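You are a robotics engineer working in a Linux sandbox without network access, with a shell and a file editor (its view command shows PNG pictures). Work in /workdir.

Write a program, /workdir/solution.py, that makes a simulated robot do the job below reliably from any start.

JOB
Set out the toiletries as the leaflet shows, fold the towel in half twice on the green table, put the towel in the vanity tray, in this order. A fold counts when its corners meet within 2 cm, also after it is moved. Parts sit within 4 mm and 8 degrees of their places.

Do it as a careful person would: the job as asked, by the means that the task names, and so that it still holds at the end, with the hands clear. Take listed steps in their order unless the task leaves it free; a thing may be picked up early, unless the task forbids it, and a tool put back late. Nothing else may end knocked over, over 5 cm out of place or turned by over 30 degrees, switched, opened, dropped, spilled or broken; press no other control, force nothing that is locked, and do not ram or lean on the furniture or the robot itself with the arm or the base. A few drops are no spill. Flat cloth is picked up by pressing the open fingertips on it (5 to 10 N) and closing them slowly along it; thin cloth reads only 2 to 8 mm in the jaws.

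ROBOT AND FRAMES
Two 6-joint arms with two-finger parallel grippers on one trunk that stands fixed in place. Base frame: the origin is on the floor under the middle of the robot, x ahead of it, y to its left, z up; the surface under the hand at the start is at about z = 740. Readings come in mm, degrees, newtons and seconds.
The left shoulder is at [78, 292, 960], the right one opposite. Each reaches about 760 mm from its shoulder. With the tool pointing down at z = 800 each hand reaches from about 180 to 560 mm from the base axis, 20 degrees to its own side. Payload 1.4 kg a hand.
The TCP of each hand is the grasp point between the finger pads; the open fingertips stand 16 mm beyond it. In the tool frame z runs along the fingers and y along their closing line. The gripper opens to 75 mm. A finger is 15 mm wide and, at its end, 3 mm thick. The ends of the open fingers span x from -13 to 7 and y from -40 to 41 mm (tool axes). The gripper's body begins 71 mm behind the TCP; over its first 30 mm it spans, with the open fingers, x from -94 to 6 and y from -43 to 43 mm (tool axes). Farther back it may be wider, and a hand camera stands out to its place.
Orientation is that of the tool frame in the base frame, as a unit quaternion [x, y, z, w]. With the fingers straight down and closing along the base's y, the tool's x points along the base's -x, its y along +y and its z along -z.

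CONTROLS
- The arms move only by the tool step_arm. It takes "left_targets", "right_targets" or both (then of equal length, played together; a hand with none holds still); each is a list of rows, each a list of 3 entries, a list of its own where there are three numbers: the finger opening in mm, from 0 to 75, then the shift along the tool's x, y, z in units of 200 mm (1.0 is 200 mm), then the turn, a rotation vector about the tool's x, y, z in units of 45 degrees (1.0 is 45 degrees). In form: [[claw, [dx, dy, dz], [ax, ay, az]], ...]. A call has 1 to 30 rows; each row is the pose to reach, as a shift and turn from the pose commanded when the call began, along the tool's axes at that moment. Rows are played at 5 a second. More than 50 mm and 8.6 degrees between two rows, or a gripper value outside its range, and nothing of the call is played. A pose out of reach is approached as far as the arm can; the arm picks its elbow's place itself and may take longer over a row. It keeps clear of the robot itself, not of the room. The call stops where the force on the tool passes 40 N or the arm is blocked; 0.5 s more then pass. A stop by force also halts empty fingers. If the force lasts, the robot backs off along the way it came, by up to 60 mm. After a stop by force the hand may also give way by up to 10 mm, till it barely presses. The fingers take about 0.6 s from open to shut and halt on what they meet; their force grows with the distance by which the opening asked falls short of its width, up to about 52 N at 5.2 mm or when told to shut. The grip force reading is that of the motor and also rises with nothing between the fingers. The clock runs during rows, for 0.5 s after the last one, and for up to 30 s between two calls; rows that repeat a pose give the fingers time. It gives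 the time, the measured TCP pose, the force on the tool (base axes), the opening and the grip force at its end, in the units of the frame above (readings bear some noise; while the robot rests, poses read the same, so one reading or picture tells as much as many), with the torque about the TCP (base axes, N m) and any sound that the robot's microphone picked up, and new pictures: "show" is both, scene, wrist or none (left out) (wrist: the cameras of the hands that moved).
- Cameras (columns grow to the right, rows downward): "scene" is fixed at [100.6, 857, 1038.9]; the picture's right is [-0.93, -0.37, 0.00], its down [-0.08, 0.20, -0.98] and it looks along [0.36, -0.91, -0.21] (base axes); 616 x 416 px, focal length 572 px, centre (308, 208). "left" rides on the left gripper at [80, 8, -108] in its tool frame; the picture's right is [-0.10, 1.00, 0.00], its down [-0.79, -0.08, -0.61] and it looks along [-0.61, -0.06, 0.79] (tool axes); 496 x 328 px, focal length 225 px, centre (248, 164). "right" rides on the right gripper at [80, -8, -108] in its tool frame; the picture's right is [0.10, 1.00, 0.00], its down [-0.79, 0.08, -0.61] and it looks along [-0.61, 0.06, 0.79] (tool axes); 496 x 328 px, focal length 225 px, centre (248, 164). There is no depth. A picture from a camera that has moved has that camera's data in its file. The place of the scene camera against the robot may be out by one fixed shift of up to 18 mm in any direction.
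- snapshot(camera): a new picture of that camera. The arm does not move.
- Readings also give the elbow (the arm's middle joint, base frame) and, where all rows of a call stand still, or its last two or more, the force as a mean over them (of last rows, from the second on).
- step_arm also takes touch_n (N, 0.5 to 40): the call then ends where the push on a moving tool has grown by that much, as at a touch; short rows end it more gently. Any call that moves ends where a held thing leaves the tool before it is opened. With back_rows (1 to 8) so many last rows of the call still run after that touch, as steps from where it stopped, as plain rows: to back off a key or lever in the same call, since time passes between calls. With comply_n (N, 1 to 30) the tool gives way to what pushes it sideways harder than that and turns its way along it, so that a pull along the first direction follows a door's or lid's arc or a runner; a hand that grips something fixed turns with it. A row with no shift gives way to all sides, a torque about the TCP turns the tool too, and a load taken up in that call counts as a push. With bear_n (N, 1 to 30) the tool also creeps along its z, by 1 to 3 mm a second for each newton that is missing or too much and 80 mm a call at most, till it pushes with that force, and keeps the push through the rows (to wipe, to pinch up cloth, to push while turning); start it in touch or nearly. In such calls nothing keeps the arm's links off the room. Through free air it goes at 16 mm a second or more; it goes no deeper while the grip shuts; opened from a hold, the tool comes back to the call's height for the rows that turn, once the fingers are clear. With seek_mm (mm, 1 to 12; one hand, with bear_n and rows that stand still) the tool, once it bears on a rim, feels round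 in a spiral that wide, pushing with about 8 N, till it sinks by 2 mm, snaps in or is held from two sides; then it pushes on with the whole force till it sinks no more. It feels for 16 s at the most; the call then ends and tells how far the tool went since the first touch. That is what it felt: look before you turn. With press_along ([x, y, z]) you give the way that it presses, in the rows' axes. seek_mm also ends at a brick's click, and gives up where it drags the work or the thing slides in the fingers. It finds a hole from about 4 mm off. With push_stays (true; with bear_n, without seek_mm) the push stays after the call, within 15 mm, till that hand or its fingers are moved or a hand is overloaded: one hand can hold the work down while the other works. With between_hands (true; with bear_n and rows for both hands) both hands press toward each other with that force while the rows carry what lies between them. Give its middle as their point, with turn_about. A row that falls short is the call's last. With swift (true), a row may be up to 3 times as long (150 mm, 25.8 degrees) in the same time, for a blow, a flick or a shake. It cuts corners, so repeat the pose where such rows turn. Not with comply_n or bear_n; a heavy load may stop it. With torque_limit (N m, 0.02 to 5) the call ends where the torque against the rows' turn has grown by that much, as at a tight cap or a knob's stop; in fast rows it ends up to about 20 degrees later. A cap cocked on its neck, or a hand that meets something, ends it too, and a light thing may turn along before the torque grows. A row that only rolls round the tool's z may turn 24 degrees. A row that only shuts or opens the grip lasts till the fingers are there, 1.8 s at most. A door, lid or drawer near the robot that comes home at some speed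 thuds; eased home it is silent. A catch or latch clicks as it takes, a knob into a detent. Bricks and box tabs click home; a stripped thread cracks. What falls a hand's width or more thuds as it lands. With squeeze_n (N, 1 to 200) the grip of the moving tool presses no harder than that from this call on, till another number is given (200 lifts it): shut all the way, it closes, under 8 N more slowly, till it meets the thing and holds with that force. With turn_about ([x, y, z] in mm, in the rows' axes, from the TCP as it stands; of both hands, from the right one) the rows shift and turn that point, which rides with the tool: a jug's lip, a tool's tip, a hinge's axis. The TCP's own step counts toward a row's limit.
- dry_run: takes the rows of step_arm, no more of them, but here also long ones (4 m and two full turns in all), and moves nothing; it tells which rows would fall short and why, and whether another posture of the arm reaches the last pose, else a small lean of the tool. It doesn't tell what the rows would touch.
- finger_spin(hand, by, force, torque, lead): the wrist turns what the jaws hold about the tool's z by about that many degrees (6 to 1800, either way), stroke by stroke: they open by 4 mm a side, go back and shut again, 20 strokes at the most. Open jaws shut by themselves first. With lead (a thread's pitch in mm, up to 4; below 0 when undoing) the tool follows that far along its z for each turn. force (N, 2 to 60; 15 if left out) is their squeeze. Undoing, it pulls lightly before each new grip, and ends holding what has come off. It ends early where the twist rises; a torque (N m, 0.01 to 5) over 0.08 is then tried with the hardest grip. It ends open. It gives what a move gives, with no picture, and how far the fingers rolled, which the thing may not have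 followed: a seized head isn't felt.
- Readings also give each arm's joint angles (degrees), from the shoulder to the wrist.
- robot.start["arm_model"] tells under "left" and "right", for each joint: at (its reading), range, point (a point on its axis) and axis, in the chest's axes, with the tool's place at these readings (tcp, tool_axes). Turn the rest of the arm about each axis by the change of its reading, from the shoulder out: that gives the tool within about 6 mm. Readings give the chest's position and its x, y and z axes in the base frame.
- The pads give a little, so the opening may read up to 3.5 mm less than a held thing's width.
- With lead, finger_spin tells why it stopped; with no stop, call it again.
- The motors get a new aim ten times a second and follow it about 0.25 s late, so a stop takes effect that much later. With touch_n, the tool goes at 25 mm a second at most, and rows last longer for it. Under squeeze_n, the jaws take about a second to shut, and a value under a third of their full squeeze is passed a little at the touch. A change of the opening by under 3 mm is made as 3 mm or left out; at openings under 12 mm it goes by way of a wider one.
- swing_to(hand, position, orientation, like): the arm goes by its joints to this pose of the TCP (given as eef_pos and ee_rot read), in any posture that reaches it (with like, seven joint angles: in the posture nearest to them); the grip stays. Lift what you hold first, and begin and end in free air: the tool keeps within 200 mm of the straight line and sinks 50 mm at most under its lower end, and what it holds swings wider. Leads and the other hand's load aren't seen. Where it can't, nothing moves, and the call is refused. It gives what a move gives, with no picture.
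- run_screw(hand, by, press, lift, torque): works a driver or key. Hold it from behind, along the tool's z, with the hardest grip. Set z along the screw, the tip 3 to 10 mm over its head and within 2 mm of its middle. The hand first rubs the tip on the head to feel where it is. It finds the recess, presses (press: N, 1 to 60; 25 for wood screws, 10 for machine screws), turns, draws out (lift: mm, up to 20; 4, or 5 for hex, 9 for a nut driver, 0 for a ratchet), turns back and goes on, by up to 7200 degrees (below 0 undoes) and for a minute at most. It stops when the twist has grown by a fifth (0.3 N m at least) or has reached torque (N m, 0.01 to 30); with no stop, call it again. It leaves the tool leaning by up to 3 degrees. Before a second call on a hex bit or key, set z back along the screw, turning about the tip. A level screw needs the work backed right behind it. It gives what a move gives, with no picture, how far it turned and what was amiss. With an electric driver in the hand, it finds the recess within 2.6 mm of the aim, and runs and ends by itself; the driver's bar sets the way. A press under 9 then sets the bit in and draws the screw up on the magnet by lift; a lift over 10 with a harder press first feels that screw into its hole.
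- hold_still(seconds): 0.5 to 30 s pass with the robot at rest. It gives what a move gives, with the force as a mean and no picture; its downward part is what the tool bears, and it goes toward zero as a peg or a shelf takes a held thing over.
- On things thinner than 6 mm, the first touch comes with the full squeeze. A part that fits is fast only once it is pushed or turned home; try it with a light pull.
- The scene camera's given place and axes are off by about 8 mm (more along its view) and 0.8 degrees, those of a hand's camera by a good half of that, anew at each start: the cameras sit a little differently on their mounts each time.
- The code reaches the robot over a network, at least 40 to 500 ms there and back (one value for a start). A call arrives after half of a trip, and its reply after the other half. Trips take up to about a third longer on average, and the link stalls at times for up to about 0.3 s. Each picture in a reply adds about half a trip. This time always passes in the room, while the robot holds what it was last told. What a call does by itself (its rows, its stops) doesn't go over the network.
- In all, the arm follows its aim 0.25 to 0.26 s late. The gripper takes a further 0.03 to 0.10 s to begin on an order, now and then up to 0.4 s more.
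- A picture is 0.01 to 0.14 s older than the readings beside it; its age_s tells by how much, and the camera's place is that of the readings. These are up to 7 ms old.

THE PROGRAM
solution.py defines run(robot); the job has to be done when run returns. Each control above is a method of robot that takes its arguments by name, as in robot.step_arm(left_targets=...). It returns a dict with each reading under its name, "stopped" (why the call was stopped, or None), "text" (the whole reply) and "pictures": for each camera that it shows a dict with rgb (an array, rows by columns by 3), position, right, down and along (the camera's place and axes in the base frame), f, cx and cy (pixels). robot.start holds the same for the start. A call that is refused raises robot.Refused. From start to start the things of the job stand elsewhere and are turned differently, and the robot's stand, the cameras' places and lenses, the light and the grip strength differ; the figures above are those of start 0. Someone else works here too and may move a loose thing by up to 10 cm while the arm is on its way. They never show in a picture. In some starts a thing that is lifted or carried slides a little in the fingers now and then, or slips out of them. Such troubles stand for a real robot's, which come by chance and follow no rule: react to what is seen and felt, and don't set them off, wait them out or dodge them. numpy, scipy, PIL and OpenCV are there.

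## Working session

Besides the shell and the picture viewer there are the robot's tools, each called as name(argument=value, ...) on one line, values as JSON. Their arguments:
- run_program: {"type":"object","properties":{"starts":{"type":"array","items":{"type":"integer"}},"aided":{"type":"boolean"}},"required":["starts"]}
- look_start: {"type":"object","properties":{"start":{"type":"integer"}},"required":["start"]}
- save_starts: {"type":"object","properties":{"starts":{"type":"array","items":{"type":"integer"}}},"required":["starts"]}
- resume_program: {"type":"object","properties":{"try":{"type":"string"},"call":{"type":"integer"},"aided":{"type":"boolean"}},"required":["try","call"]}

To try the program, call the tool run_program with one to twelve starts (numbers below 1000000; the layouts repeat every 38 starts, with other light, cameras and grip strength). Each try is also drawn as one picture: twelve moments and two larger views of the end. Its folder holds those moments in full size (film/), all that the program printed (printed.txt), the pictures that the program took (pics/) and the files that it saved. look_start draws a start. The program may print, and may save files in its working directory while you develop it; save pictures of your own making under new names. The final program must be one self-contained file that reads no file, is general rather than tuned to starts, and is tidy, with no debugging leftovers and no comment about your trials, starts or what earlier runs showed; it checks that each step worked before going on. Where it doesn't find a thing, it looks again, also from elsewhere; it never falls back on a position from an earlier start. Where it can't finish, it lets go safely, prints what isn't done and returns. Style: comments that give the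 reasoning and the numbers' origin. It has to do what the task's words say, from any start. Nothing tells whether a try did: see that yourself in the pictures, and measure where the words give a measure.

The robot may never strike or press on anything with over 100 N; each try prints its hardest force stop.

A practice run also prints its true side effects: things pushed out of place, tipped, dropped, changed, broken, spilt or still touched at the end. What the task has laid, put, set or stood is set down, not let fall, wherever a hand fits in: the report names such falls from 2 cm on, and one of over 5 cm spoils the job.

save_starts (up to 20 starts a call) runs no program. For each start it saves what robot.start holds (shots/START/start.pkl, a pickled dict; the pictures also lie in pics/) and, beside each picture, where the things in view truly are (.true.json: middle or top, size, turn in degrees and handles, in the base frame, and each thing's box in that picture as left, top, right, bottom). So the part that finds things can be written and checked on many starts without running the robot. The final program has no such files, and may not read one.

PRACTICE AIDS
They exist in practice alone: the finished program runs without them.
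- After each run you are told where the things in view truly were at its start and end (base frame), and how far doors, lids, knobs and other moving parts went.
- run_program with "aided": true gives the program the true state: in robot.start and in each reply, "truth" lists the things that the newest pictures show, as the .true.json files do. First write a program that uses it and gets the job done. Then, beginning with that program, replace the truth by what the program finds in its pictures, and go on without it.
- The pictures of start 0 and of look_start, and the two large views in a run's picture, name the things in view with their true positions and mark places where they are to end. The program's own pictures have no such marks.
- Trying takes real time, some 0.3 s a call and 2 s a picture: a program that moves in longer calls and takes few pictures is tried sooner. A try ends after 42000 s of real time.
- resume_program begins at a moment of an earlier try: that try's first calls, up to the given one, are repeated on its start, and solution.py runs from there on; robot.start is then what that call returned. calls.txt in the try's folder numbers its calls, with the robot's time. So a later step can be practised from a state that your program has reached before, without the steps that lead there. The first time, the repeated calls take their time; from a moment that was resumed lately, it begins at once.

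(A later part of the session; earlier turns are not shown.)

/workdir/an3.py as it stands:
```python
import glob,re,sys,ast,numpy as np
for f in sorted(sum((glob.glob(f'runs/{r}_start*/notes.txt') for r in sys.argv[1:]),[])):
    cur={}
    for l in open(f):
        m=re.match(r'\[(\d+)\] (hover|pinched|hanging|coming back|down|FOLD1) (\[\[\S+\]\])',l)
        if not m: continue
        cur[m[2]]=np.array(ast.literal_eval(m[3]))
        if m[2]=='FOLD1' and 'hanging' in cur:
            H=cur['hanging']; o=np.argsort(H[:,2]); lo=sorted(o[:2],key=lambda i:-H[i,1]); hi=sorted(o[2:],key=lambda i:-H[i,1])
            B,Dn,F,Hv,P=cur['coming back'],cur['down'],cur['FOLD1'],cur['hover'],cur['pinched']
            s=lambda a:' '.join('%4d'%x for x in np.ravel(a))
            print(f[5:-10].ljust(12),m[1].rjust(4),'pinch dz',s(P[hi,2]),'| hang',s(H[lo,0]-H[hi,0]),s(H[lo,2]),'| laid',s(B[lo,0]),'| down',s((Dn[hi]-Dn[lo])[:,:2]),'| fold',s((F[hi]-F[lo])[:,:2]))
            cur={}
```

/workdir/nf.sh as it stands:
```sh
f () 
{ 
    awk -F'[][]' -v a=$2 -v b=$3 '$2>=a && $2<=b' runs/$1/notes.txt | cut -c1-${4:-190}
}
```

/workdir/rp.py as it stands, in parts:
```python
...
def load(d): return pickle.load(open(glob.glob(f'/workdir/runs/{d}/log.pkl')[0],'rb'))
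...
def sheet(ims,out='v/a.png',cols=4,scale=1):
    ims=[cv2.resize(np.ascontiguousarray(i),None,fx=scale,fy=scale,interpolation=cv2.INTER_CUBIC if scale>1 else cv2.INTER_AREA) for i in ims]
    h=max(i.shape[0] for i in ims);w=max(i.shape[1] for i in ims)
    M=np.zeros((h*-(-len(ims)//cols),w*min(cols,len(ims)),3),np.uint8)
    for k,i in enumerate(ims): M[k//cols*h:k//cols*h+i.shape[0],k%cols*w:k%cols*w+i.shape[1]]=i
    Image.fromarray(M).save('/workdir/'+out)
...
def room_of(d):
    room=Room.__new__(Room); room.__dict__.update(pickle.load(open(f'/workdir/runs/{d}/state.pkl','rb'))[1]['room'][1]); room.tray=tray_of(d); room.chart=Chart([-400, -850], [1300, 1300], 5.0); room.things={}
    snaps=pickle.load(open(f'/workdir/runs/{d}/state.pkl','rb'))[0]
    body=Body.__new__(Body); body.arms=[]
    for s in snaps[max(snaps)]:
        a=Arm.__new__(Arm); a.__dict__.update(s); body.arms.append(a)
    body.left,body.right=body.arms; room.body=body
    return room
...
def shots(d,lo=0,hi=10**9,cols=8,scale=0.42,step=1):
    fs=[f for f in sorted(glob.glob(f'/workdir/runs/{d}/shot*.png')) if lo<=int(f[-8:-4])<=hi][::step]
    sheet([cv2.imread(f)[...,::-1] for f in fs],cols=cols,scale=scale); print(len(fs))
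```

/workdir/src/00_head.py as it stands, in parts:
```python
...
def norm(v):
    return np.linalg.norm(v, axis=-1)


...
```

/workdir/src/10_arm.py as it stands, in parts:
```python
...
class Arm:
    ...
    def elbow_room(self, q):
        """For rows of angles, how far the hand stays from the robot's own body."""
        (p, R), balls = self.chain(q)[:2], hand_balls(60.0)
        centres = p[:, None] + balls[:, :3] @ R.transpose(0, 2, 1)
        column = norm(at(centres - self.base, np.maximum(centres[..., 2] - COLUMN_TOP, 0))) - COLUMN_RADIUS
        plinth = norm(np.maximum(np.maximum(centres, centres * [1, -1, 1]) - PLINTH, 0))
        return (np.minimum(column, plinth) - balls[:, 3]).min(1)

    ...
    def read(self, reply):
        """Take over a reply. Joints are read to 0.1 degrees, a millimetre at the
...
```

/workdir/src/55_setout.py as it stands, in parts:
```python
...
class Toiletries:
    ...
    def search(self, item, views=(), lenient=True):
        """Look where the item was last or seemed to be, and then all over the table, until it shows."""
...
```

```bash
cd /workdir; cat > ov.sh <<'EOF'
# ov.sh RUN [width]: one line of events for each try
for d in runs/$1_start*; do echo -n "== ${d#*start}: "; grep -E "FAILED|SETOUT|SPREAD|FOLD1|FOLD2|STAGED|STOWED|DONE|TROUBLE|REFUSED|widths|spread:|plucked|taken|UPPER|VARIANT|STOPPED" $d/notes.txt | sed -E 's/SPREAD.*/SPREAD/; s/(FOLD1|FOLD2) .* D/\1/; s/(STAGED|STOWED) .* D/\1/; s/(plucked|taken) .*/\1/; s/; the commanded.*//; s/stopped in row [0-9]+//; s/the towel.s //; s/ +/ /g' | tr '\n' ' ' | cut -c1-${2:-1800}; done
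EOF
bash ov.sh 044; source nf.sh; f 044_start1 225 251
```

```text
== 0: [216] SETOUT [216] VARIANT 19 [291] SPREAD [328] FOLD1 [8, 12] [328] VARIANT upper [341] UPPER 1.50 [371] FAILED edge is not where it should be [376] VARIANT 23 [532] plucked [748] taken [750] STOPPED (right hand): the held thing left the tool [752] spread: (right hand): the held thing left the tool [754] STOPPED (left hand): the held thing left the tool [949] SPREAD [960] STOPPED (left hand): the held thing left the tool [980] FOLD1 [12, 6] [980] VARIANT upper [993] UPPER 2.00 [1028] FOLD1 [20, 9] [1041] UPPER 1.50 [1059] STOPPED (right hand): the held thing left the tool [1101] SPREAD [1129] FOLD1 [15, 6] [1142] widths [141.3 138.7] [1166] FOLD2 [11] [1206] STAGED 11 [1233] STOWED 12 
== 1: [222] SETOUT [222] VARIANT 23  taken 
== 10: [237] SETOUT [237] VARIANT 21 [302] SPREAD [339] FOLD1 [6, 19] [339] VARIANT upper [353] UPPER 1.50 [389] FOLD1 [2, 8] [403] UPPER 1.00 [432] VARIANT 19 [445] SPREAD [473] FOLD1 [6, 12] [473] VARIANT upper [487] UPPER 2.00 [522] FOLD1 [4, 10] [532] UPPER 1.50 [550] STOPPED (right hand): the held thing left the tool [564] VARIANT 23 [592] SPREAD [620] FOLD1 [4, 12] [620] VARIANT upper [634] UPPER 1.00 [664] FAILED edge is not where it should be [682] SPREAD [710] FOLD1 [5, 12] [724] widths [134.6 138.1] [748] FOLD2 [16] [788] STAGED 14 [814] STOWED 10 
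== 11: [204] STOPPED (right hand): the held thing left the tool [208] TROUBLE (right hand): the held thing left the tool [253] SETOUT [253] VARIANT 21 [393] SPREAD [429] FOLD1 [8, 11] [429] VARIANT upper [452] UPPER 1.50 [482] FAILED edge is not where it should be [487] VARIANT 19 [635] plucked [884] STOPPED (left hand): the held thing left the tool [897] plucked [1086] taken [1088] STOPPED (right hand): the held thing left the tool [1090] spread: (right hand): the held thing left the tool [1188] FAILED the towel could not be spread out 
== 19: [294] SETOUT [294] VARIANT 19 [387] SPREAD [396] STOPPED (left hand): the force on the tool passed its limit at 40 N (the readings are from after the stop) [398] FAILED (left hand): the force on the tool passed its limit at 40 N (the readings are from after the stop) [400] VARIANT 19 [432] SPREAD [461] FOLD1 [2, 6] [474] UPPER 1.50 [503] VARIANT 23 [613] SPREAD [624] FAILED the towel is not in the fingers [627] VARIANT 23 [709] SPREAD [737] FOLD1 [4, 10] [750] UPPER 2.00 [771] FAILED a part of the towel is out of reach [776] VARIANT 21 [884] SPREAD [912] FOLD1 [5, 10] [912] VARIANT upper [925] UPPER 1.50 [960] FOLD1 [4, 11] [973] widths [141.5 142.9] [997] FOLD2 [10] [1034] STAGED 12 [1061] STOWED 8 
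== 21: [224] SETOUT [224] VARIANT 23 [311] SPREAD [348] FOLD1 [4, 9] [348] VARIANT upper [361] UPPER 1.00 [391] FAILED edge is not where it should be [396] VARIANT 21 [531] plucked [993] plucked [1001] REFUSED step_arm row 20 steps farther than a row can; nothing moved  taken  self.lay_out(taken[0] - 120 * heading(inward + 90), inward) 
== 3: [240] SETOUT [240] VARIANT 21 [297] SPREAD [333] FOLD1 [9, 18] [333] VARIANT upper [346] UPPER 2.00 [382] UPPER 1.00 [434] plucked [607] plucked [853] plucked [1024] FAILED the towel could not be spread out [1145] plucked [1312] taken  taken 
== 34: [226] TROUBLE the soap is not where it was put [236] SETOUT [236] VARIANT 19 [488] SPREAD [526] FOLD1 [5, 17] [526] VARIANT upper [539] UPPER 1.50 [574] FOLD1 [9, 19] [574] VARIANT upper [587] UPPER 1.00 [617] FAILED edge is not where it should be [621] VARIANT 23 [911] plucked [912] spread: the towel is not in the fingers [1090] plucked [1231] FAILED the towel could not be spread out 
== 35: [232] TROUBLE the soap is not between the fingers [246] TROUBLE the soap cannot be brought to its well [325] SETOUT [325] VARIANT 21 [396] SPREAD [432] FOLD1 [4, 11] [432] VARIANT upper [445] UPPER 2.00 [480] FOLD1 [19, 35] [490] UPPER 1.50 [523] UPPER 2.00 [544] FAILED the towel is not in the fingers [547] VARIANT upper [556] UPPER 1.50 [581] UPPER 2.00 [606] UPPER 1.00 [638] spread: the towel is not in the fingers [657] plucked [927] plucked [1253] taken [1262] FAILED the towel could not be spread out 
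== 7: [230] SETOUT [230] VARIANT 19 [344] taken [434] SPREAD [449] STOPPED (right hand): the held thing left the tool [451] FAILED (right hand): the held thing left the tool [457] VARIANT 19 [1035] plucked [1102] FAILED the towel could not be spread out 
== 8: [221] SETOUT [221] VARIANT 23 [307] SPREAD [318] STOPPED (left hand): the held thing left the tool [346] FOLD1 [5, 11] [346] VARIANT upper [359] UPPER 1.00 [394] FOLD1 [17, 11] [404] UPPER 2.00 [436] UPPER 1.00 [471] UPPER 1.50 [500] VARIANT 21 [747] spread: the towel is not in the fingers [874] SPREAD [902] FOLD1 [4, 15] [902] VARIANT upper [915] UPPER 1.50 [950] FOLD1 [3, 13] [963] UPPER 1.00 [992] VARIANT 19 [1008] SPREAD [1037] FOLD1 [1, 17] [1050] widths [137.5 133.7] [1056] FAILED 1 corners do not meet [1066] UPPER 1.00 [1101] UPPER 1.50 [1117] UPPER 2.00 [1151] plucked  taken 
== 9: [240] SETOUT [240] VARIANT 21 [406] SPREAD [442] FOLD1 [4, 12] [442] VARIANT upper [455] UPPER 2.00 [490] FOLD1 [7, 9] [513] UPPER 1.50 [542] VARIANT 19 [555] SPREAD [570] STOPPED (right hand): the held thing left the tool [572] FAILED (right hand): the held thing left the tool [578] VARIANT 19 [807] SPREAD [835] FOLD1 [4, 12] [848] UPPER 2.00 [877] VARIANT 23 [905] SPREAD [934] FOLD1 [3, 12] [934] VARIANT upper [947] UPPER 1.50 [965] STOPPED (right hand): the held thing left the tool [980] FAILED edge is not where it should be [998] SPREAD [1026] FOLD1 [4, 12] [1039] widths [138.8 134.9] [1063] FOLD2 [15] [1100] STAGED 14 [1126] STOWED 14 
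[230] shot 2 cover 0.31 [[531. 408. 743.] [587. 292. 743.] [526. 264. 770.] [441. 470. 743.]] 0.30
[230] misses [  5.6 180.4]
[230] stroke [164.3   0.4  62.1   6.8  14.9] lack 187.67
[233]   slid [ 7.27 -4.36  7.53] [-6.1 -9.1  4.8]
[242] shot 2 cover 0.48 [[486. 643. 743.] [582. 484. 743.] [427. 449. 743.] [365. 734. 743.]] 0.46
[242] misses [ 8.1 89.9]
[242] stroke [145.7  55.8  14.1   0.   17.2] lack 130.13
[245]   slid [-4.17  6.89  0.41] [-5.   3.1  2.1]
[251] Traceback (most recent call last):
[251] real 318.56 cpu 15.69
```

```bash
cd /workdir && python3 an3.py 044; cat > t1.py <<'EOF'
from rp import *
L=load('044_start1'); last=None
for i,(n,k,r) in enumerate(L):
    if isinstance(r,str): continue
    for t in r.get('truth') or []:
        if t['name']=='towel':
            c=np.round(t['centre'])
            if last is None or norm(c-last)>3: print(i,r['time_s'],c); last=c
            seen=i
print(seen)
EOF
python3 t1.py
```

```text
044_start0    328 pinch dz   17   12 | hang  -18   16   49   38 | laid  -11   -1 | down   18    6   18   11 | fold    6    6    1   12
044_start0    980 pinch dz    5    6 | hang   19   18   48   45 | laid  -18  -14 | down   16   -4   12   22 | fold    3    5   -3   12
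044_start0   1028 pinch dz   15    5 | hang   23  -19   63   69 | laid    3    9 | down   10   -2   12   20 | fold   -9    0    3   20
044_start0   1129 pinch dz   14    2 | hang   16   33   51   62 | laid  -10   -1 | down   15    4   11   25 | fold    3    5   -5   14
044_start10   339 pinch dz    6   19 | hang    5   14   48   58 | laid   -4   12 | down   13   -1    9   25 | fold    0    6  -14   13
044_start10   389 pinch dz   18   20 | hang   -2    4   53   51 | laid    0   -9 | down   13    1   13   13 | fold   -1    2   -4    7
044_start10   473 pinch dz   11   20 | hang  -16   12   47   35 | laid  -10   -8 | down   15    0   13   14 | fold    3    5   -3   12
044_start10   522 pinch dz   21   20 | hang    3   -6   52   48 | laid    6  -15 | down   14    3   16   21 | fold   -3    2   -2   10
044_start10   620 pinch dz   13   17 | hang   -7    3   50   39 | laid   -7  -13 | down   12    1   12   21 | fold   -1    4   -3   12
044_start10   710 pinch dz   13   13 | hang   10   10   50   36 | laid    1  -11 | down   13    0   15   17 | fold    1    5    0   12
044_start11   429 pinch dz    6    8 | hang  -33   16   48   43 | laid  -12  -10 | down   13    7    3   11 | fold    1    8    0   11
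044_start19   461 pinch dz   12    3 | hang   17    4   45   47 | laid   -6    9 | down   14   -1    2    7 | fold    1    2    2    6
044_start19   737 pinch dz   19   13 | hang   11  -11   49   47 | laid   -6    2 | down   10    1    9   22 | fold   -4    2   -3   10
044_start19   912 pinch dz   17    3 | hang   -6  -14   47   47 | laid   -9   -2 | down   10    3   -3   14 | fold   -4    2   -5    9
044_start19   960 pinch dz   19   16 | hang  -12  -15   52   51 | laid  -11    5 | down   10    4   10   10 | fold   -4    1   -6    9
044_start21   348 pinch dz    2    9 | hang  -23   10   79   33 | laid   15   -8 | down   21   -1   11    8 | fold    0    4    6    7
044_start3    333 pinch dz   13   10 | hang   17   18   49   39 | laid    2    6 | down    6    5   -3   15 | fold    3    8  -12   14
044_start34   526 pinch dz   14    1 | hang  -11   12   46   48 | laid   -2   10 | down   13    7   18   19 | fold    1    5   10   14
044_start34   574 pinch dz   19   15 | hang   18    2   49   69 | laid    1    8 | down    8   -3   11   18 | fold   -7   -5   -4   19
044_start35   432 pinch dz   14    5 | hang    7   18   49   55 | laid   -2   18 | down   12    5    3   16 | fold   -2    4   -1   11
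044_start35   480 pinch dz   17   19 | hang    5   15   53   60 | laid   12   35 | down    1   -2   12   12 | fold  -19   -1  -32   15
044_start8    346 pinch dz   10   20 | hang    9  -12   48   51 | laid   -2   -2 | down    7    0   12   27 | fold    0    5   -3   11
044_start8    394 pinch dz   23   26 | hang    7  -81  312   74 | laid   33   36 | down   -5    7    7   11 | fold  -16    7  -11    1
044_start8    902 pinch dz   16   18 | hang   13  -11   46   47 | laid   -4   -9 | down    6   -1   11   22 | fold    0    4   -5   14
044_start8    950 pinch dz   22   21 | hang    5  -12   49   50 | laid   10  -10 | down   12    1   11   19 | fold   -3    1   -6   11
044_start8   1037 pinch dz   13   16 | hang   15   48   48   55 | laid  -16   45 | down   13   -2   -7   19 | fold   -1    0  -14    9
044_start9    442 pinch dz    6   15 | hang  -40   13   47   44 | laid  -19   -3 | down   17    4   14   17 | fold    2    4   -2   12
044_start9    490 pinch dz   21   24 | hang  -33   13   53   46 | laid  -15   -5 | down   13   -4   13    9 | fold   -3   -6   -3    8
044_start9    835 pinch dz   12   17 | hang    7  -12   49   42 | laid    1  -13 | down   12   -1   13   15 | fold    0    4   -3   12
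044_start9    934 pinch dz   19   15 | hang   -9  -12   49   49 | laid   -9   -8 | down   13    3   12   20 | fold   -1    3   -5   11
044_start9   1026 pinch dz   19   13 | hang  -15  -14   52   42 | laid  -13  -20 | down   10    3   12   16 | fold   -2    4   -4   11
0 0.0 [536. 372. 762.]
233 366.9 [478. 600. 753.]
245 397.3 [391. 283. 664.]
246 399.3 [360. 265.  18.]
251
```

```bash
cd /workdir && python3 -c "
from rp import *
shots('044_start1',0,1170,cols=2,scale=1)"; grep -h "swing\|hanging" runs/044_start{9,11,3}/notes.txt | head -0; for s in 9 11 3; do grep  "swing" runs/044_start$s/notes.txt | cut -c1-80; grep -m1 "hanging" runs/044_start$s/notes.txt | cut -c1-130; done
```

```text
2
[422] swing [[-68,184,47],[-16,-197,44],[-26,-194,316],[-26,188,318]] tips [[-24
[423] swing [[-65,187,46],[-20,-198,44],[-26,-194,316],[-26,188,318]] tips [[-24
[424] swing [[-64,187,46],[-17,-197,44],[-26,-194,316],[-27,188,318]] tips [[-24
[425] swing [[-65,187,46],[-8,-197,44],[-26,-194,316],[-27,188,318]] tips [[-24,
[426] swing [[-68,185,47],[-8,-197,44],[-26,-194,316],[-28,188,318]] tips [[-24,
[427] swing [[-68,185,47],[-14,-198,44],[-26,-194,316],[-28,188,318]] tips [[-24
[428] swing [[-66,187,46],[-17,-198,44],[-26,-194,316],[-28,188,318]] tips [[-24
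[429] swing [[-66,187,46],[-18,-198,44],[-26,-194,316],[-28,188,318]] tips [[-24
[431] hanging [[-68,186,47],[-13,-198,44],[-26,-194,316],[-28,188,318]] tips [[-25,174,311],[-20,-176,316]] D [40, 14]
[409] swing [[-54,176,47],[4,-193,44],[-24,-196,312],[-25,194,319]] tips [[-21,1
[410] swing [[-56,177,47],[-14,-195,43],[-24,-196,312],[-25,194,319]] tips [[-21
[411] swing [[-65,173,49],[-5,-193,43],[-24,-196,312],[-25,194,319]] tips [[-21,
[412] swing [[-53,176,47],[2,-193,44],[-24,-196,312],[-25,194,319]] tips [[-21,1
[413] swing [[-59,175,48],[-16,-195,43],[-24,-196,312],[-25,194,319]] tips [[-21
[414] swing [[-62,175,48],[-4,-193,43],[-24,-196,312],[-25,194,319]] tips [[-21,
[415] swing [[-56,175,47],[-2,-194,43],[-24,-196,312],[-25,194,319]] tips [[-21,
[416] swing [[-58,175,48],[-13,-195,43],[-24,-196,312],[-25,194,319]] tips [[-21
[418] hanging [[-58,175,48],[-8,-194,43],[-24,-196,312],[-25,194,319]] tips [[-21,178,309],[-20,-177,318]] D [39, 16]
[313] swing [[-6,203,49],[-9,-192,40],[-21,-193,315],[-26,189,321]] tips [[-21,1
[314] swing [[-7,204,49],[-2,-191,40],[-22,-193,315],[-26,189,321]] tips [[-21,1
[315] swing [[-17,205,49],[5,-191,40],[-22,-193,315],[-26,189,321]] tips [[-21,1
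[316] swing [[-12,204,49],[-1,-191,40],[-22,-193,315],[-26,189,321]] tips [[-21,
[317] swing [[-6,204,50],[-11,-192,39],[-22,-193,315],[-26,189,321]] tips [[-21,
[318] swing [[-7,204,49],[-9,-192,39],[-22,-193,315],[-26,189,321]] tips [[-21,1
[319] swing [[-12,204,49],[2,-191,40],[-22,-193,315],[-26,189,321]] tips [[-21,1
[320] swing [[-12,204,49],[7,-191,40],[-22,-193,315],[-26,189,321]] tips [[-21,1
[322] hanging [[-9,204,49],[-4,-192,39],[-22,-193,315],[-26,189,321]] tips [[-21,177,311],[-20,-177,316]] D [23, 18]
```

View /workdir/v/a.png

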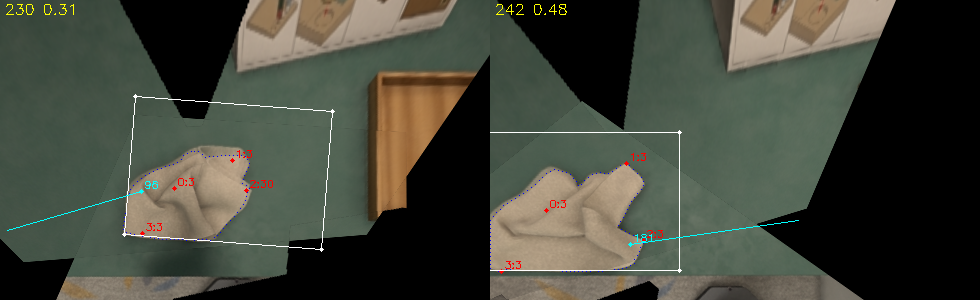

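```bash
cd /workdir && cat > an7.py <<'EOF'
import glob,re,sys,ast,numpy as np
for f in sorted(sum((glob.glob(f'runs/{r}_start*/notes.txt') for r in sys.argv[1:]),[])):
    L=open(f).read().split('\n')
    for i,l in enumerate(L):
        if '] UPPER' not in l: continue
        s=f[5:-10].ljust(12)+l
        for k in L[i+1:i+45]:
            if re.search(r'UPPER|\] shot|VARIANT',k): break
            m=re.match(r'\[\d+\]   pinch (\w+) \[(.*?)\] gap (\S+) .* felt (\S+)',k)
            if m: s+=' %s%s(%.0f)'%(m[1][0],m[3][:-1],float(m[4]))
            m=re.match(r'\[\d+\] (pinched|hanging) (\[\[\S+\]\])',k)
            if m: s+=' '+m[1][0]+str(sorted(np.array(ast.literal_eval(m[2]))[:,2].tolist())).replace(' ','')
            if 'FOLD1' in k: s+=' D'+k.split(' D')[-1]
            if 'FAILED' in k: s+=k[k.index(']')+1:][:40]
            if 'no match' in k: s+=' nomatch'
        print(s)
EOF
python3 an7.py 044 | sort -k4,4 -s; source nf.sh; f 044_start7 443 451 130;  f 044_start9 564 571 130; f 044_start19 392 398 230;  f 044_start21 995 1001 150 | head -12
```

```text
044_start10 [403] UPPER 1.00 l2.7(-4) r2.8(4) p[1,3,17,27] h[43,53,315,320]
044_start10 [634] UPPER 1.00 l3.2(-4) r3.2(5) p[1,3,19,23] h[86,310,320,333] nomatch FAILED the towel's edge is not where it
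044_start21 [361] UPPER 1.00 l4.3(-4) r3.4(-0) p[3,9,19,26] h[313,319,319,330] nomatch FAILED the towel's edge is not where it
044_start3  [382] UPPER 1.00 l7.6(-3) r7.3(2) p[3,7,23,27]
044_start34 [587] UPPER 1.00 l3.1(-0) r4.4(4) p[2,13,21,41] h[101,313,325,352] nomatch FAILED the towel's edge is not where it
044_start35 [606] UPPER 1.00 nomatch
044_start8  [359] UPPER 1.00 l4.4(-2) r3.4(5) p[1,16,23,26] h[74,312,329,329] D [17, 11]
044_start8  [436] UPPER 1.00 l6.0(-2) r3.0(5) p[2,3,24,38]
044_start8  [963] UPPER 1.00 l2.8(-2) r3.5(5) p[1,4,19,21] h[46,56,319,319]
044_start8  [1066] UPPER 1.00 l7.4(-2) r7.6(5) p[3,7,27,39]
044_start0  [341] UPPER 1.50 l4.0(-5) r3.8(0) p[5,16,22,24] h[311,312,327,330] nomatch FAILED the towel's edge is not where it
044_start0  [1041] UPPER 1.50 l2.5(-5) r2.7(-0) p[1,3,9,18] h[62,66,306,316]
044_start10 [353] UPPER 1.50 l2.9(-4) r2.8(4) p[2,3,18,20] h[51,53,326,327] D [2, 8]
044_start10 [532] UPPER 1.50 l2.5(-4) r2.7(4) p[2,3,9,20] h[48,49,313,320]
044_start11 [452] UPPER 1.50 l4.0(-4) r2.5(2) p[8,14,22,25] h[85,319,320,326] nomatch FAILED the towel's edge is not where it
044_start19 [474] UPPER 1.50 l3.6(1) r2.7(6) p[1,3,7,24] h[53,54,302,325]
044_start19 [925] UPPER 1.50 l3.2(1) r2.6(6) p[1,7,16,19] h[51,52,316,325]
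044_start34 [539] UPPER 1.50 l2.9(1) r4.0(5) p[2,6,15,19] h[49,69,318,324] D [9, 19]
044_start35 [490] UPPER 1.50 l2.5(-1) r0.0(1)
044_start35 [556] UPPER 1.50
044_start8  [471] UPPER 1.50 l4.0(-2) r2.8(4) p[3,3,22,24] h[77,304,320,321]
044_start8  [915] UPPER 1.50 l2.6(-2) r3.0(5) p[2,7,21,22] h[49,50,321,325] D [3, 13]
044_start8  [1101] UPPER 1.50 nomatch
044_start9  [513] UPPER 1.50 l2.5(-3) r2.9(2) p[2,3,19,20] h[46,54,312,325]
044_start9  [947] UPPER 1.50 l2.9(-3) r2.7(2) p[1,4,7,21] h[86,306,309,327] nomatch FAILED the towel's edge is not where it
044_start0  [993] UPPER 2.00 l3.1(-5) r2.7(0) p[3,3,5,15] h[63,69,309,323] D [20, 9]
044_start10 [487] UPPER 2.00 l2.5(-4) r2.5(5) p[3,3,20,21] h[48,52,322,329] D [4, 10]
044_start19 [750] UPPER 2.00 l2.7(1) r2.4(7) p[2,7,9,17] FAILED a part of the towel is out of re
044_start3  [346] UPPER 2.00 l6.8(-2) r3.0(2) p[1,3,22,24]
044_start35 [445] UPPER 2.00 l2.5(-1) r3.1(2) p[2,3,17,19] h[53,60,320,324] D [19, 35]
044_start35 [523] UPPER 2.00 l3.1(-2) r1.9(1) p[1,3,3,15] FAILED the towel is not in the fingers
044_start35 [581] UPPER 2.00 nomatch
044_start8  [404] UPPER 2.00 l7.8(-2) r2.5(4) p[3,3,16,39]
044_start8  [1117] UPPER 2.00 nomatch
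044_start9  [455] UPPER 2.00 l3.0(-3) r3.0(2) p[3,3,21,24] h[46,53,320,326] D [7, 9]
044_start9  [848] UPPER 2.00 l2.7(-3) r2.5(1) p[3,7,14,21] h[49,54,318,324]
[445]   pinch left [-3.29 -4.46  0.2 ] gap 2.30 [-2.5  0.   8.6] pitch 0 felt -1.36
[445]   pinch right [-1.9   6.77  2.09] gap 2.30 [-2.8 -0.3  5.7] pitch 0 felt 1.76
[447] pinched [[257,170,3],[275,-226,3],[15,-216,8],[1,154,13]] tips [[-1,144,4],[16,-198,6]] D []
[448]   led left [-1.49 -1.41 -3.06] [0 0 0] gap 2.30
[448]   led right [-2.38  0.81 -6.28] [0 0 8] gap 2.30
[449]    >> step_arm stopped in row 10 (right hand): the held thing left the tool; the commanded pose is now the measured one
[449] STOPPED stopped in row 10 (right hand): the held thing left the tool; the commanded pose is now the measured one
[451] FAILED stopped in row 10 (right hand): the held thing left the tool; the commanded pose is now the measured one
[566]   pinch left [-7.22 -7.19 -0.68] gap 2.90 [-1.3 -1.6  7.9] pitch 0 felt -0.97
[566]   pinch right [-7.03  3.21  2.48] gap 3.40 [-3.9 -2.6  6.3] pitch 0 felt 2.97
[568] pinched [[261,193,3],[256,-205,3],[-8,-187,15],[1,183,12]] tips [[-4,171,3],[-2,-170,6]] D []
[569]   led left [-1.56 -1.67 -1.01] [0 0 0] gap 2.90
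[569]   led right [-1.71  1.98 -2.77] [0 0 8] gap 3.10
[570]    >> step_arm stopped in row 14 (right hand): the held thing left the tool; the commanded pose is now the measured one
[570] STOPPED stopped in row 14 (right hand): the held thing left the tool; the commanded pose is now the measured one
[395]   corner left [ 73.2 553.8 742.8] -9.00 [0.73 0.85]
[395]   corner right [310.9 234.2 742.8] 82.20 [0.68 1.  ]
[395] hover [[161,240,9],[257,-113,3],[13,-203,3],[-103,171,3]]   D []
[396]    >> step_arm stops so far: 1, the hardest at 40 N stopped in row 9 (left hand): the force on the tool passed its limit at 40 N (the readings are from after the stop); the commanded pose is now the measured one
[396] STOPPED stopped in row 9 (left hand): the force on the tool passed its limit at 40 N (the readings are from after the stop); the commanded pose is now the measured one
[397]    >> swing_to stops so far: 1, the hardest at 40 N
[398]    >> swing_to stops so far: 1, the hardest at 40 N
[398] FAILED stopped in row 9 (left hand): the force on the tool passed its limit at 40 N (the readings are from after the stop); the commanded pose is now the measured one
[997]   led left [-40.9  -8.2 -39. ] [  0 -20  48] gap 2.50
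[999] hanging [[251,89,259],[251,42,3],[300,67,8],[235,128,67]] tips [[244,89,288]] D [47, 54, 42, 54]
[999] unreached rows left 51 51 [386.6 331.3 773.3]
[1001] REFUSED step_arm row 20 steps farther than a row can; nothing moved
[1001] Traceback (most recent call last):
[1001] real 1571.74 cpu 49.09
```

```bash
cd /workdir && python3 -c "
from rp import *
fs=[]
for d,lo,hi,st in [('044_start7',451,1100,2),('044_start35',657,1262,2),('044_start11',487,1190,3)]:
    fs+=[f for f in sorted(glob.glob(f'/workdir/runs/{d}/shot*.png')) if lo<=int(f[-8:-4])<=hi][::st][:18]
sheet([cv2.imread(f)[:,:420,::-1] for f in fs],cols=9,scale=0.44)"
```

```text
(no output)
```

View /workdir/v/a.png

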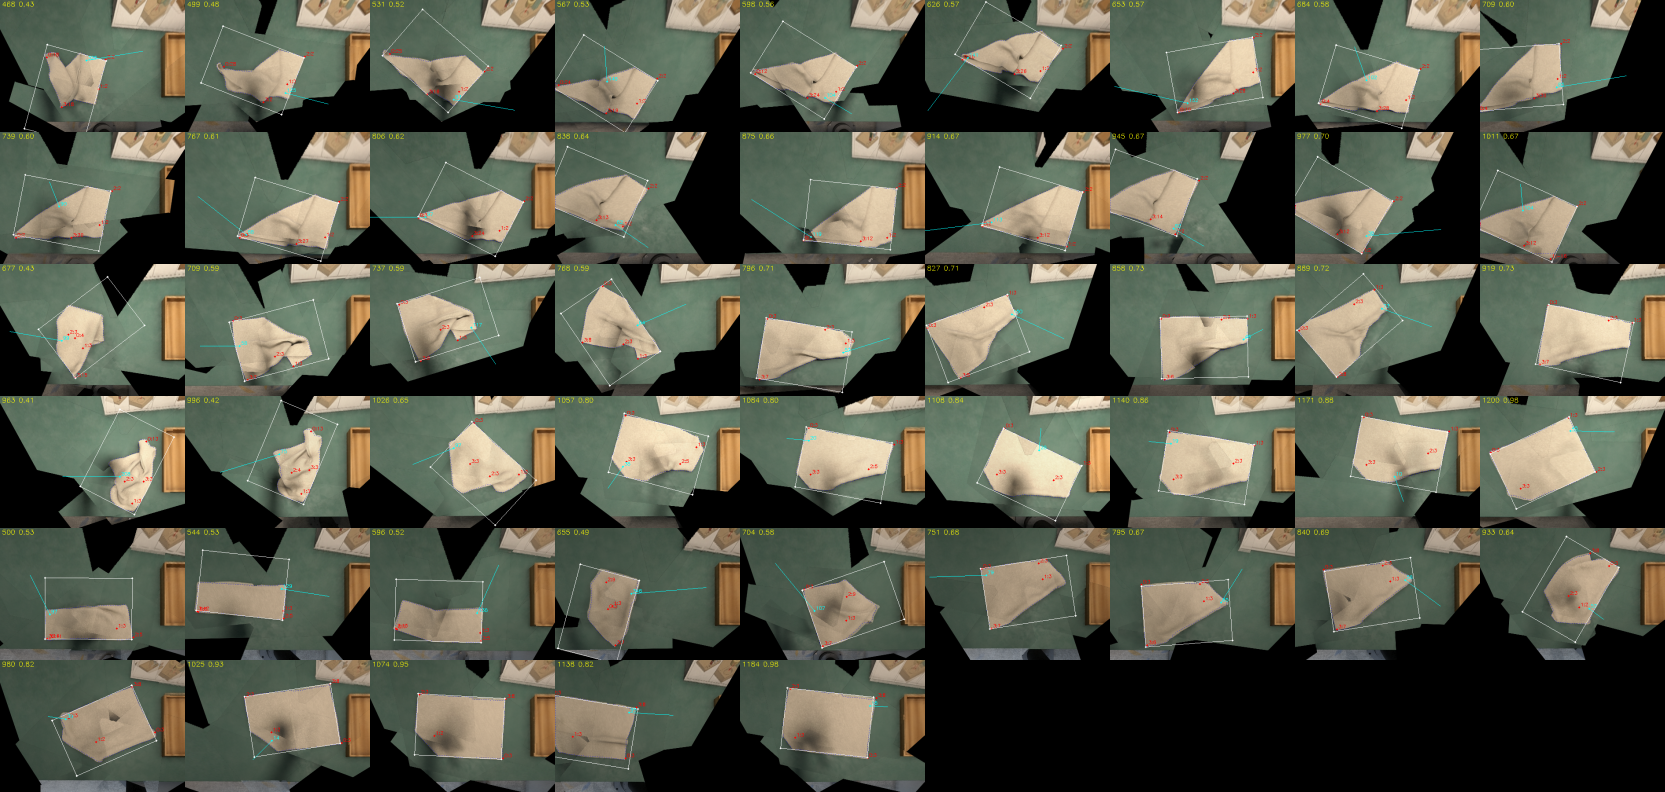

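```bash
cd /workdir && cat > t1.py <<'EOF'
from rp import *
import re
rows=[]
for f in sorted(glob.glob('runs/044_start*/notes.txt')):
    d=f[5:-10]; LOG=load(d)
    for l in open(f):
        m=re.match(r'\[(\d+)\]   pinch (\w+) \[(.*?)\] gap (\S+) \[(.*?)\] pitch (\S+) felt (\S+)',l)
        if m and m[2]=='left':
            r=LOG[int(m[1])-2][2]; p=np.array(r['left_eef_pos'])
            rows.append(np.r_[norm(p[:2]-[60,300]),float(m[7]),r['left_wrist_force'],np.array(m[3].split(),float),float(m[5].split()[-1])])
X=np.array(rows); X=X[X[:,0].argsort()]; print(X[[0,1,2,3,4,5,6,7,10,15,20,25,30,40,50,60,-1]].round(1))
L=load('044_start19')
for c in (394,396,398): print(L[c][2]['left_eef_pos'],L[c][2]['left_joint angles'],L[c][2]['left_wrist_force'])
print(np.array([t[1] for t in L[396][1]['left_targets']])*200)
room=room_of('044_start19'); a=room.body.left; q=np.array(L[396][2]['left_joint angles'])[a.joints]; print(a.elbow_room(q[None]),a.low,a.high)
EOF
python3 t1.py
```

```text
[[201.5   1.9  -0.6  -0.5   2.2  -7.4  -3.9   3.3  11. ]
 [216.2   2.8  -2.1  -1.9  18.6  -6.2  -6.4   4.    9.3]
 [226.9   3.2  -0.3  -2.7  15.3  -5.1  -3.6   5.4   7.4]
 [227.    3.3   0.5  -1.8  16.2  -5.8  -5.5   7.5  11.8]
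 [229.4   3.3   0.7  -1.6  14.9  -7.2  -3.8   2.6   6.9]
 [239.7  -0.6  -3.8  -1.6  15.9  -7.8  -3.6  -1.    8.3]
 [249.7  -3.3  -0.9   1.4  10.2  -7.   -2.   -2.9   9.4]
 [250.9  -2.5  -4.6   1.7  17.  -14.1  -2.5  -1.7  13. ]
 [261.5  -3.2  -1.3  -1.    8.5  -6.2  -3.3  -3.3   7. ]
 [274.5   0.   -1.4  -1.7  10.   -5.   -6.2   0.8   8.3]
 [292.1  -2.1  -1.3  -0.9   7.8  -8.8  -3.6   0.3  10.1]
 [296.    1.6  -2.4  -1.8   9.7  -8.8  -2.6   5.4   9.3]
 [300.9  -2.2  -1.2   0.2   8.1  -7.6  -2.5  -0.    8.9]
 [314.3  -3.1  -2.4   1.2   6.6  -7.3  -1.8  -3.8   8.1]
 [330.6  -3.9  -0.6   0.3   6.4  -9.   -2.8  -4.6   8. ]
 [348.   -1.4  -1.7  -0.4   5.9  -8.3  -3.4  -1.9   5.8]
 [628.9   0.3  -2.5  -1.1   3.4  -8.7   2.5  -0.8   3.5]]
[95.0, 508.7, 828.2] [-93.0, 11.5, 0.0, 131.6, 42.8, 82.4, 33.1] [-1.1, 0.1, 1.0]
[92.9, 514.9, 761.9] [-91.4, 20.9, 0.0, 138.4, 22.4, 85.6, 35.1] [-0.3, -0.2, 2.5]
[92.9, 514.9, 761.9] [-91.4, 20.9, 0.0, 138.4, 22.4, 85.6, 35.1] [-0.2, 0.2, 2.3]
[[ -0.1    0.91   7.16]
 [ -3.47   0.86  14.77]
 [ -7.97   0.79  24.91]
 [-12.49   0.72  35.03]
 [-14.94   1.22  45.91]
 [-16.61   1.93  57.09]
 [-18.3    2.63  68.25]
 [-19.57   3.15  76.62]
 [-20.     3.32  79.41]]
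[18.6] [-148.  -88.    2.  -88.    2. -118.] [173. 118. 175.  88. 178. 118.]
```

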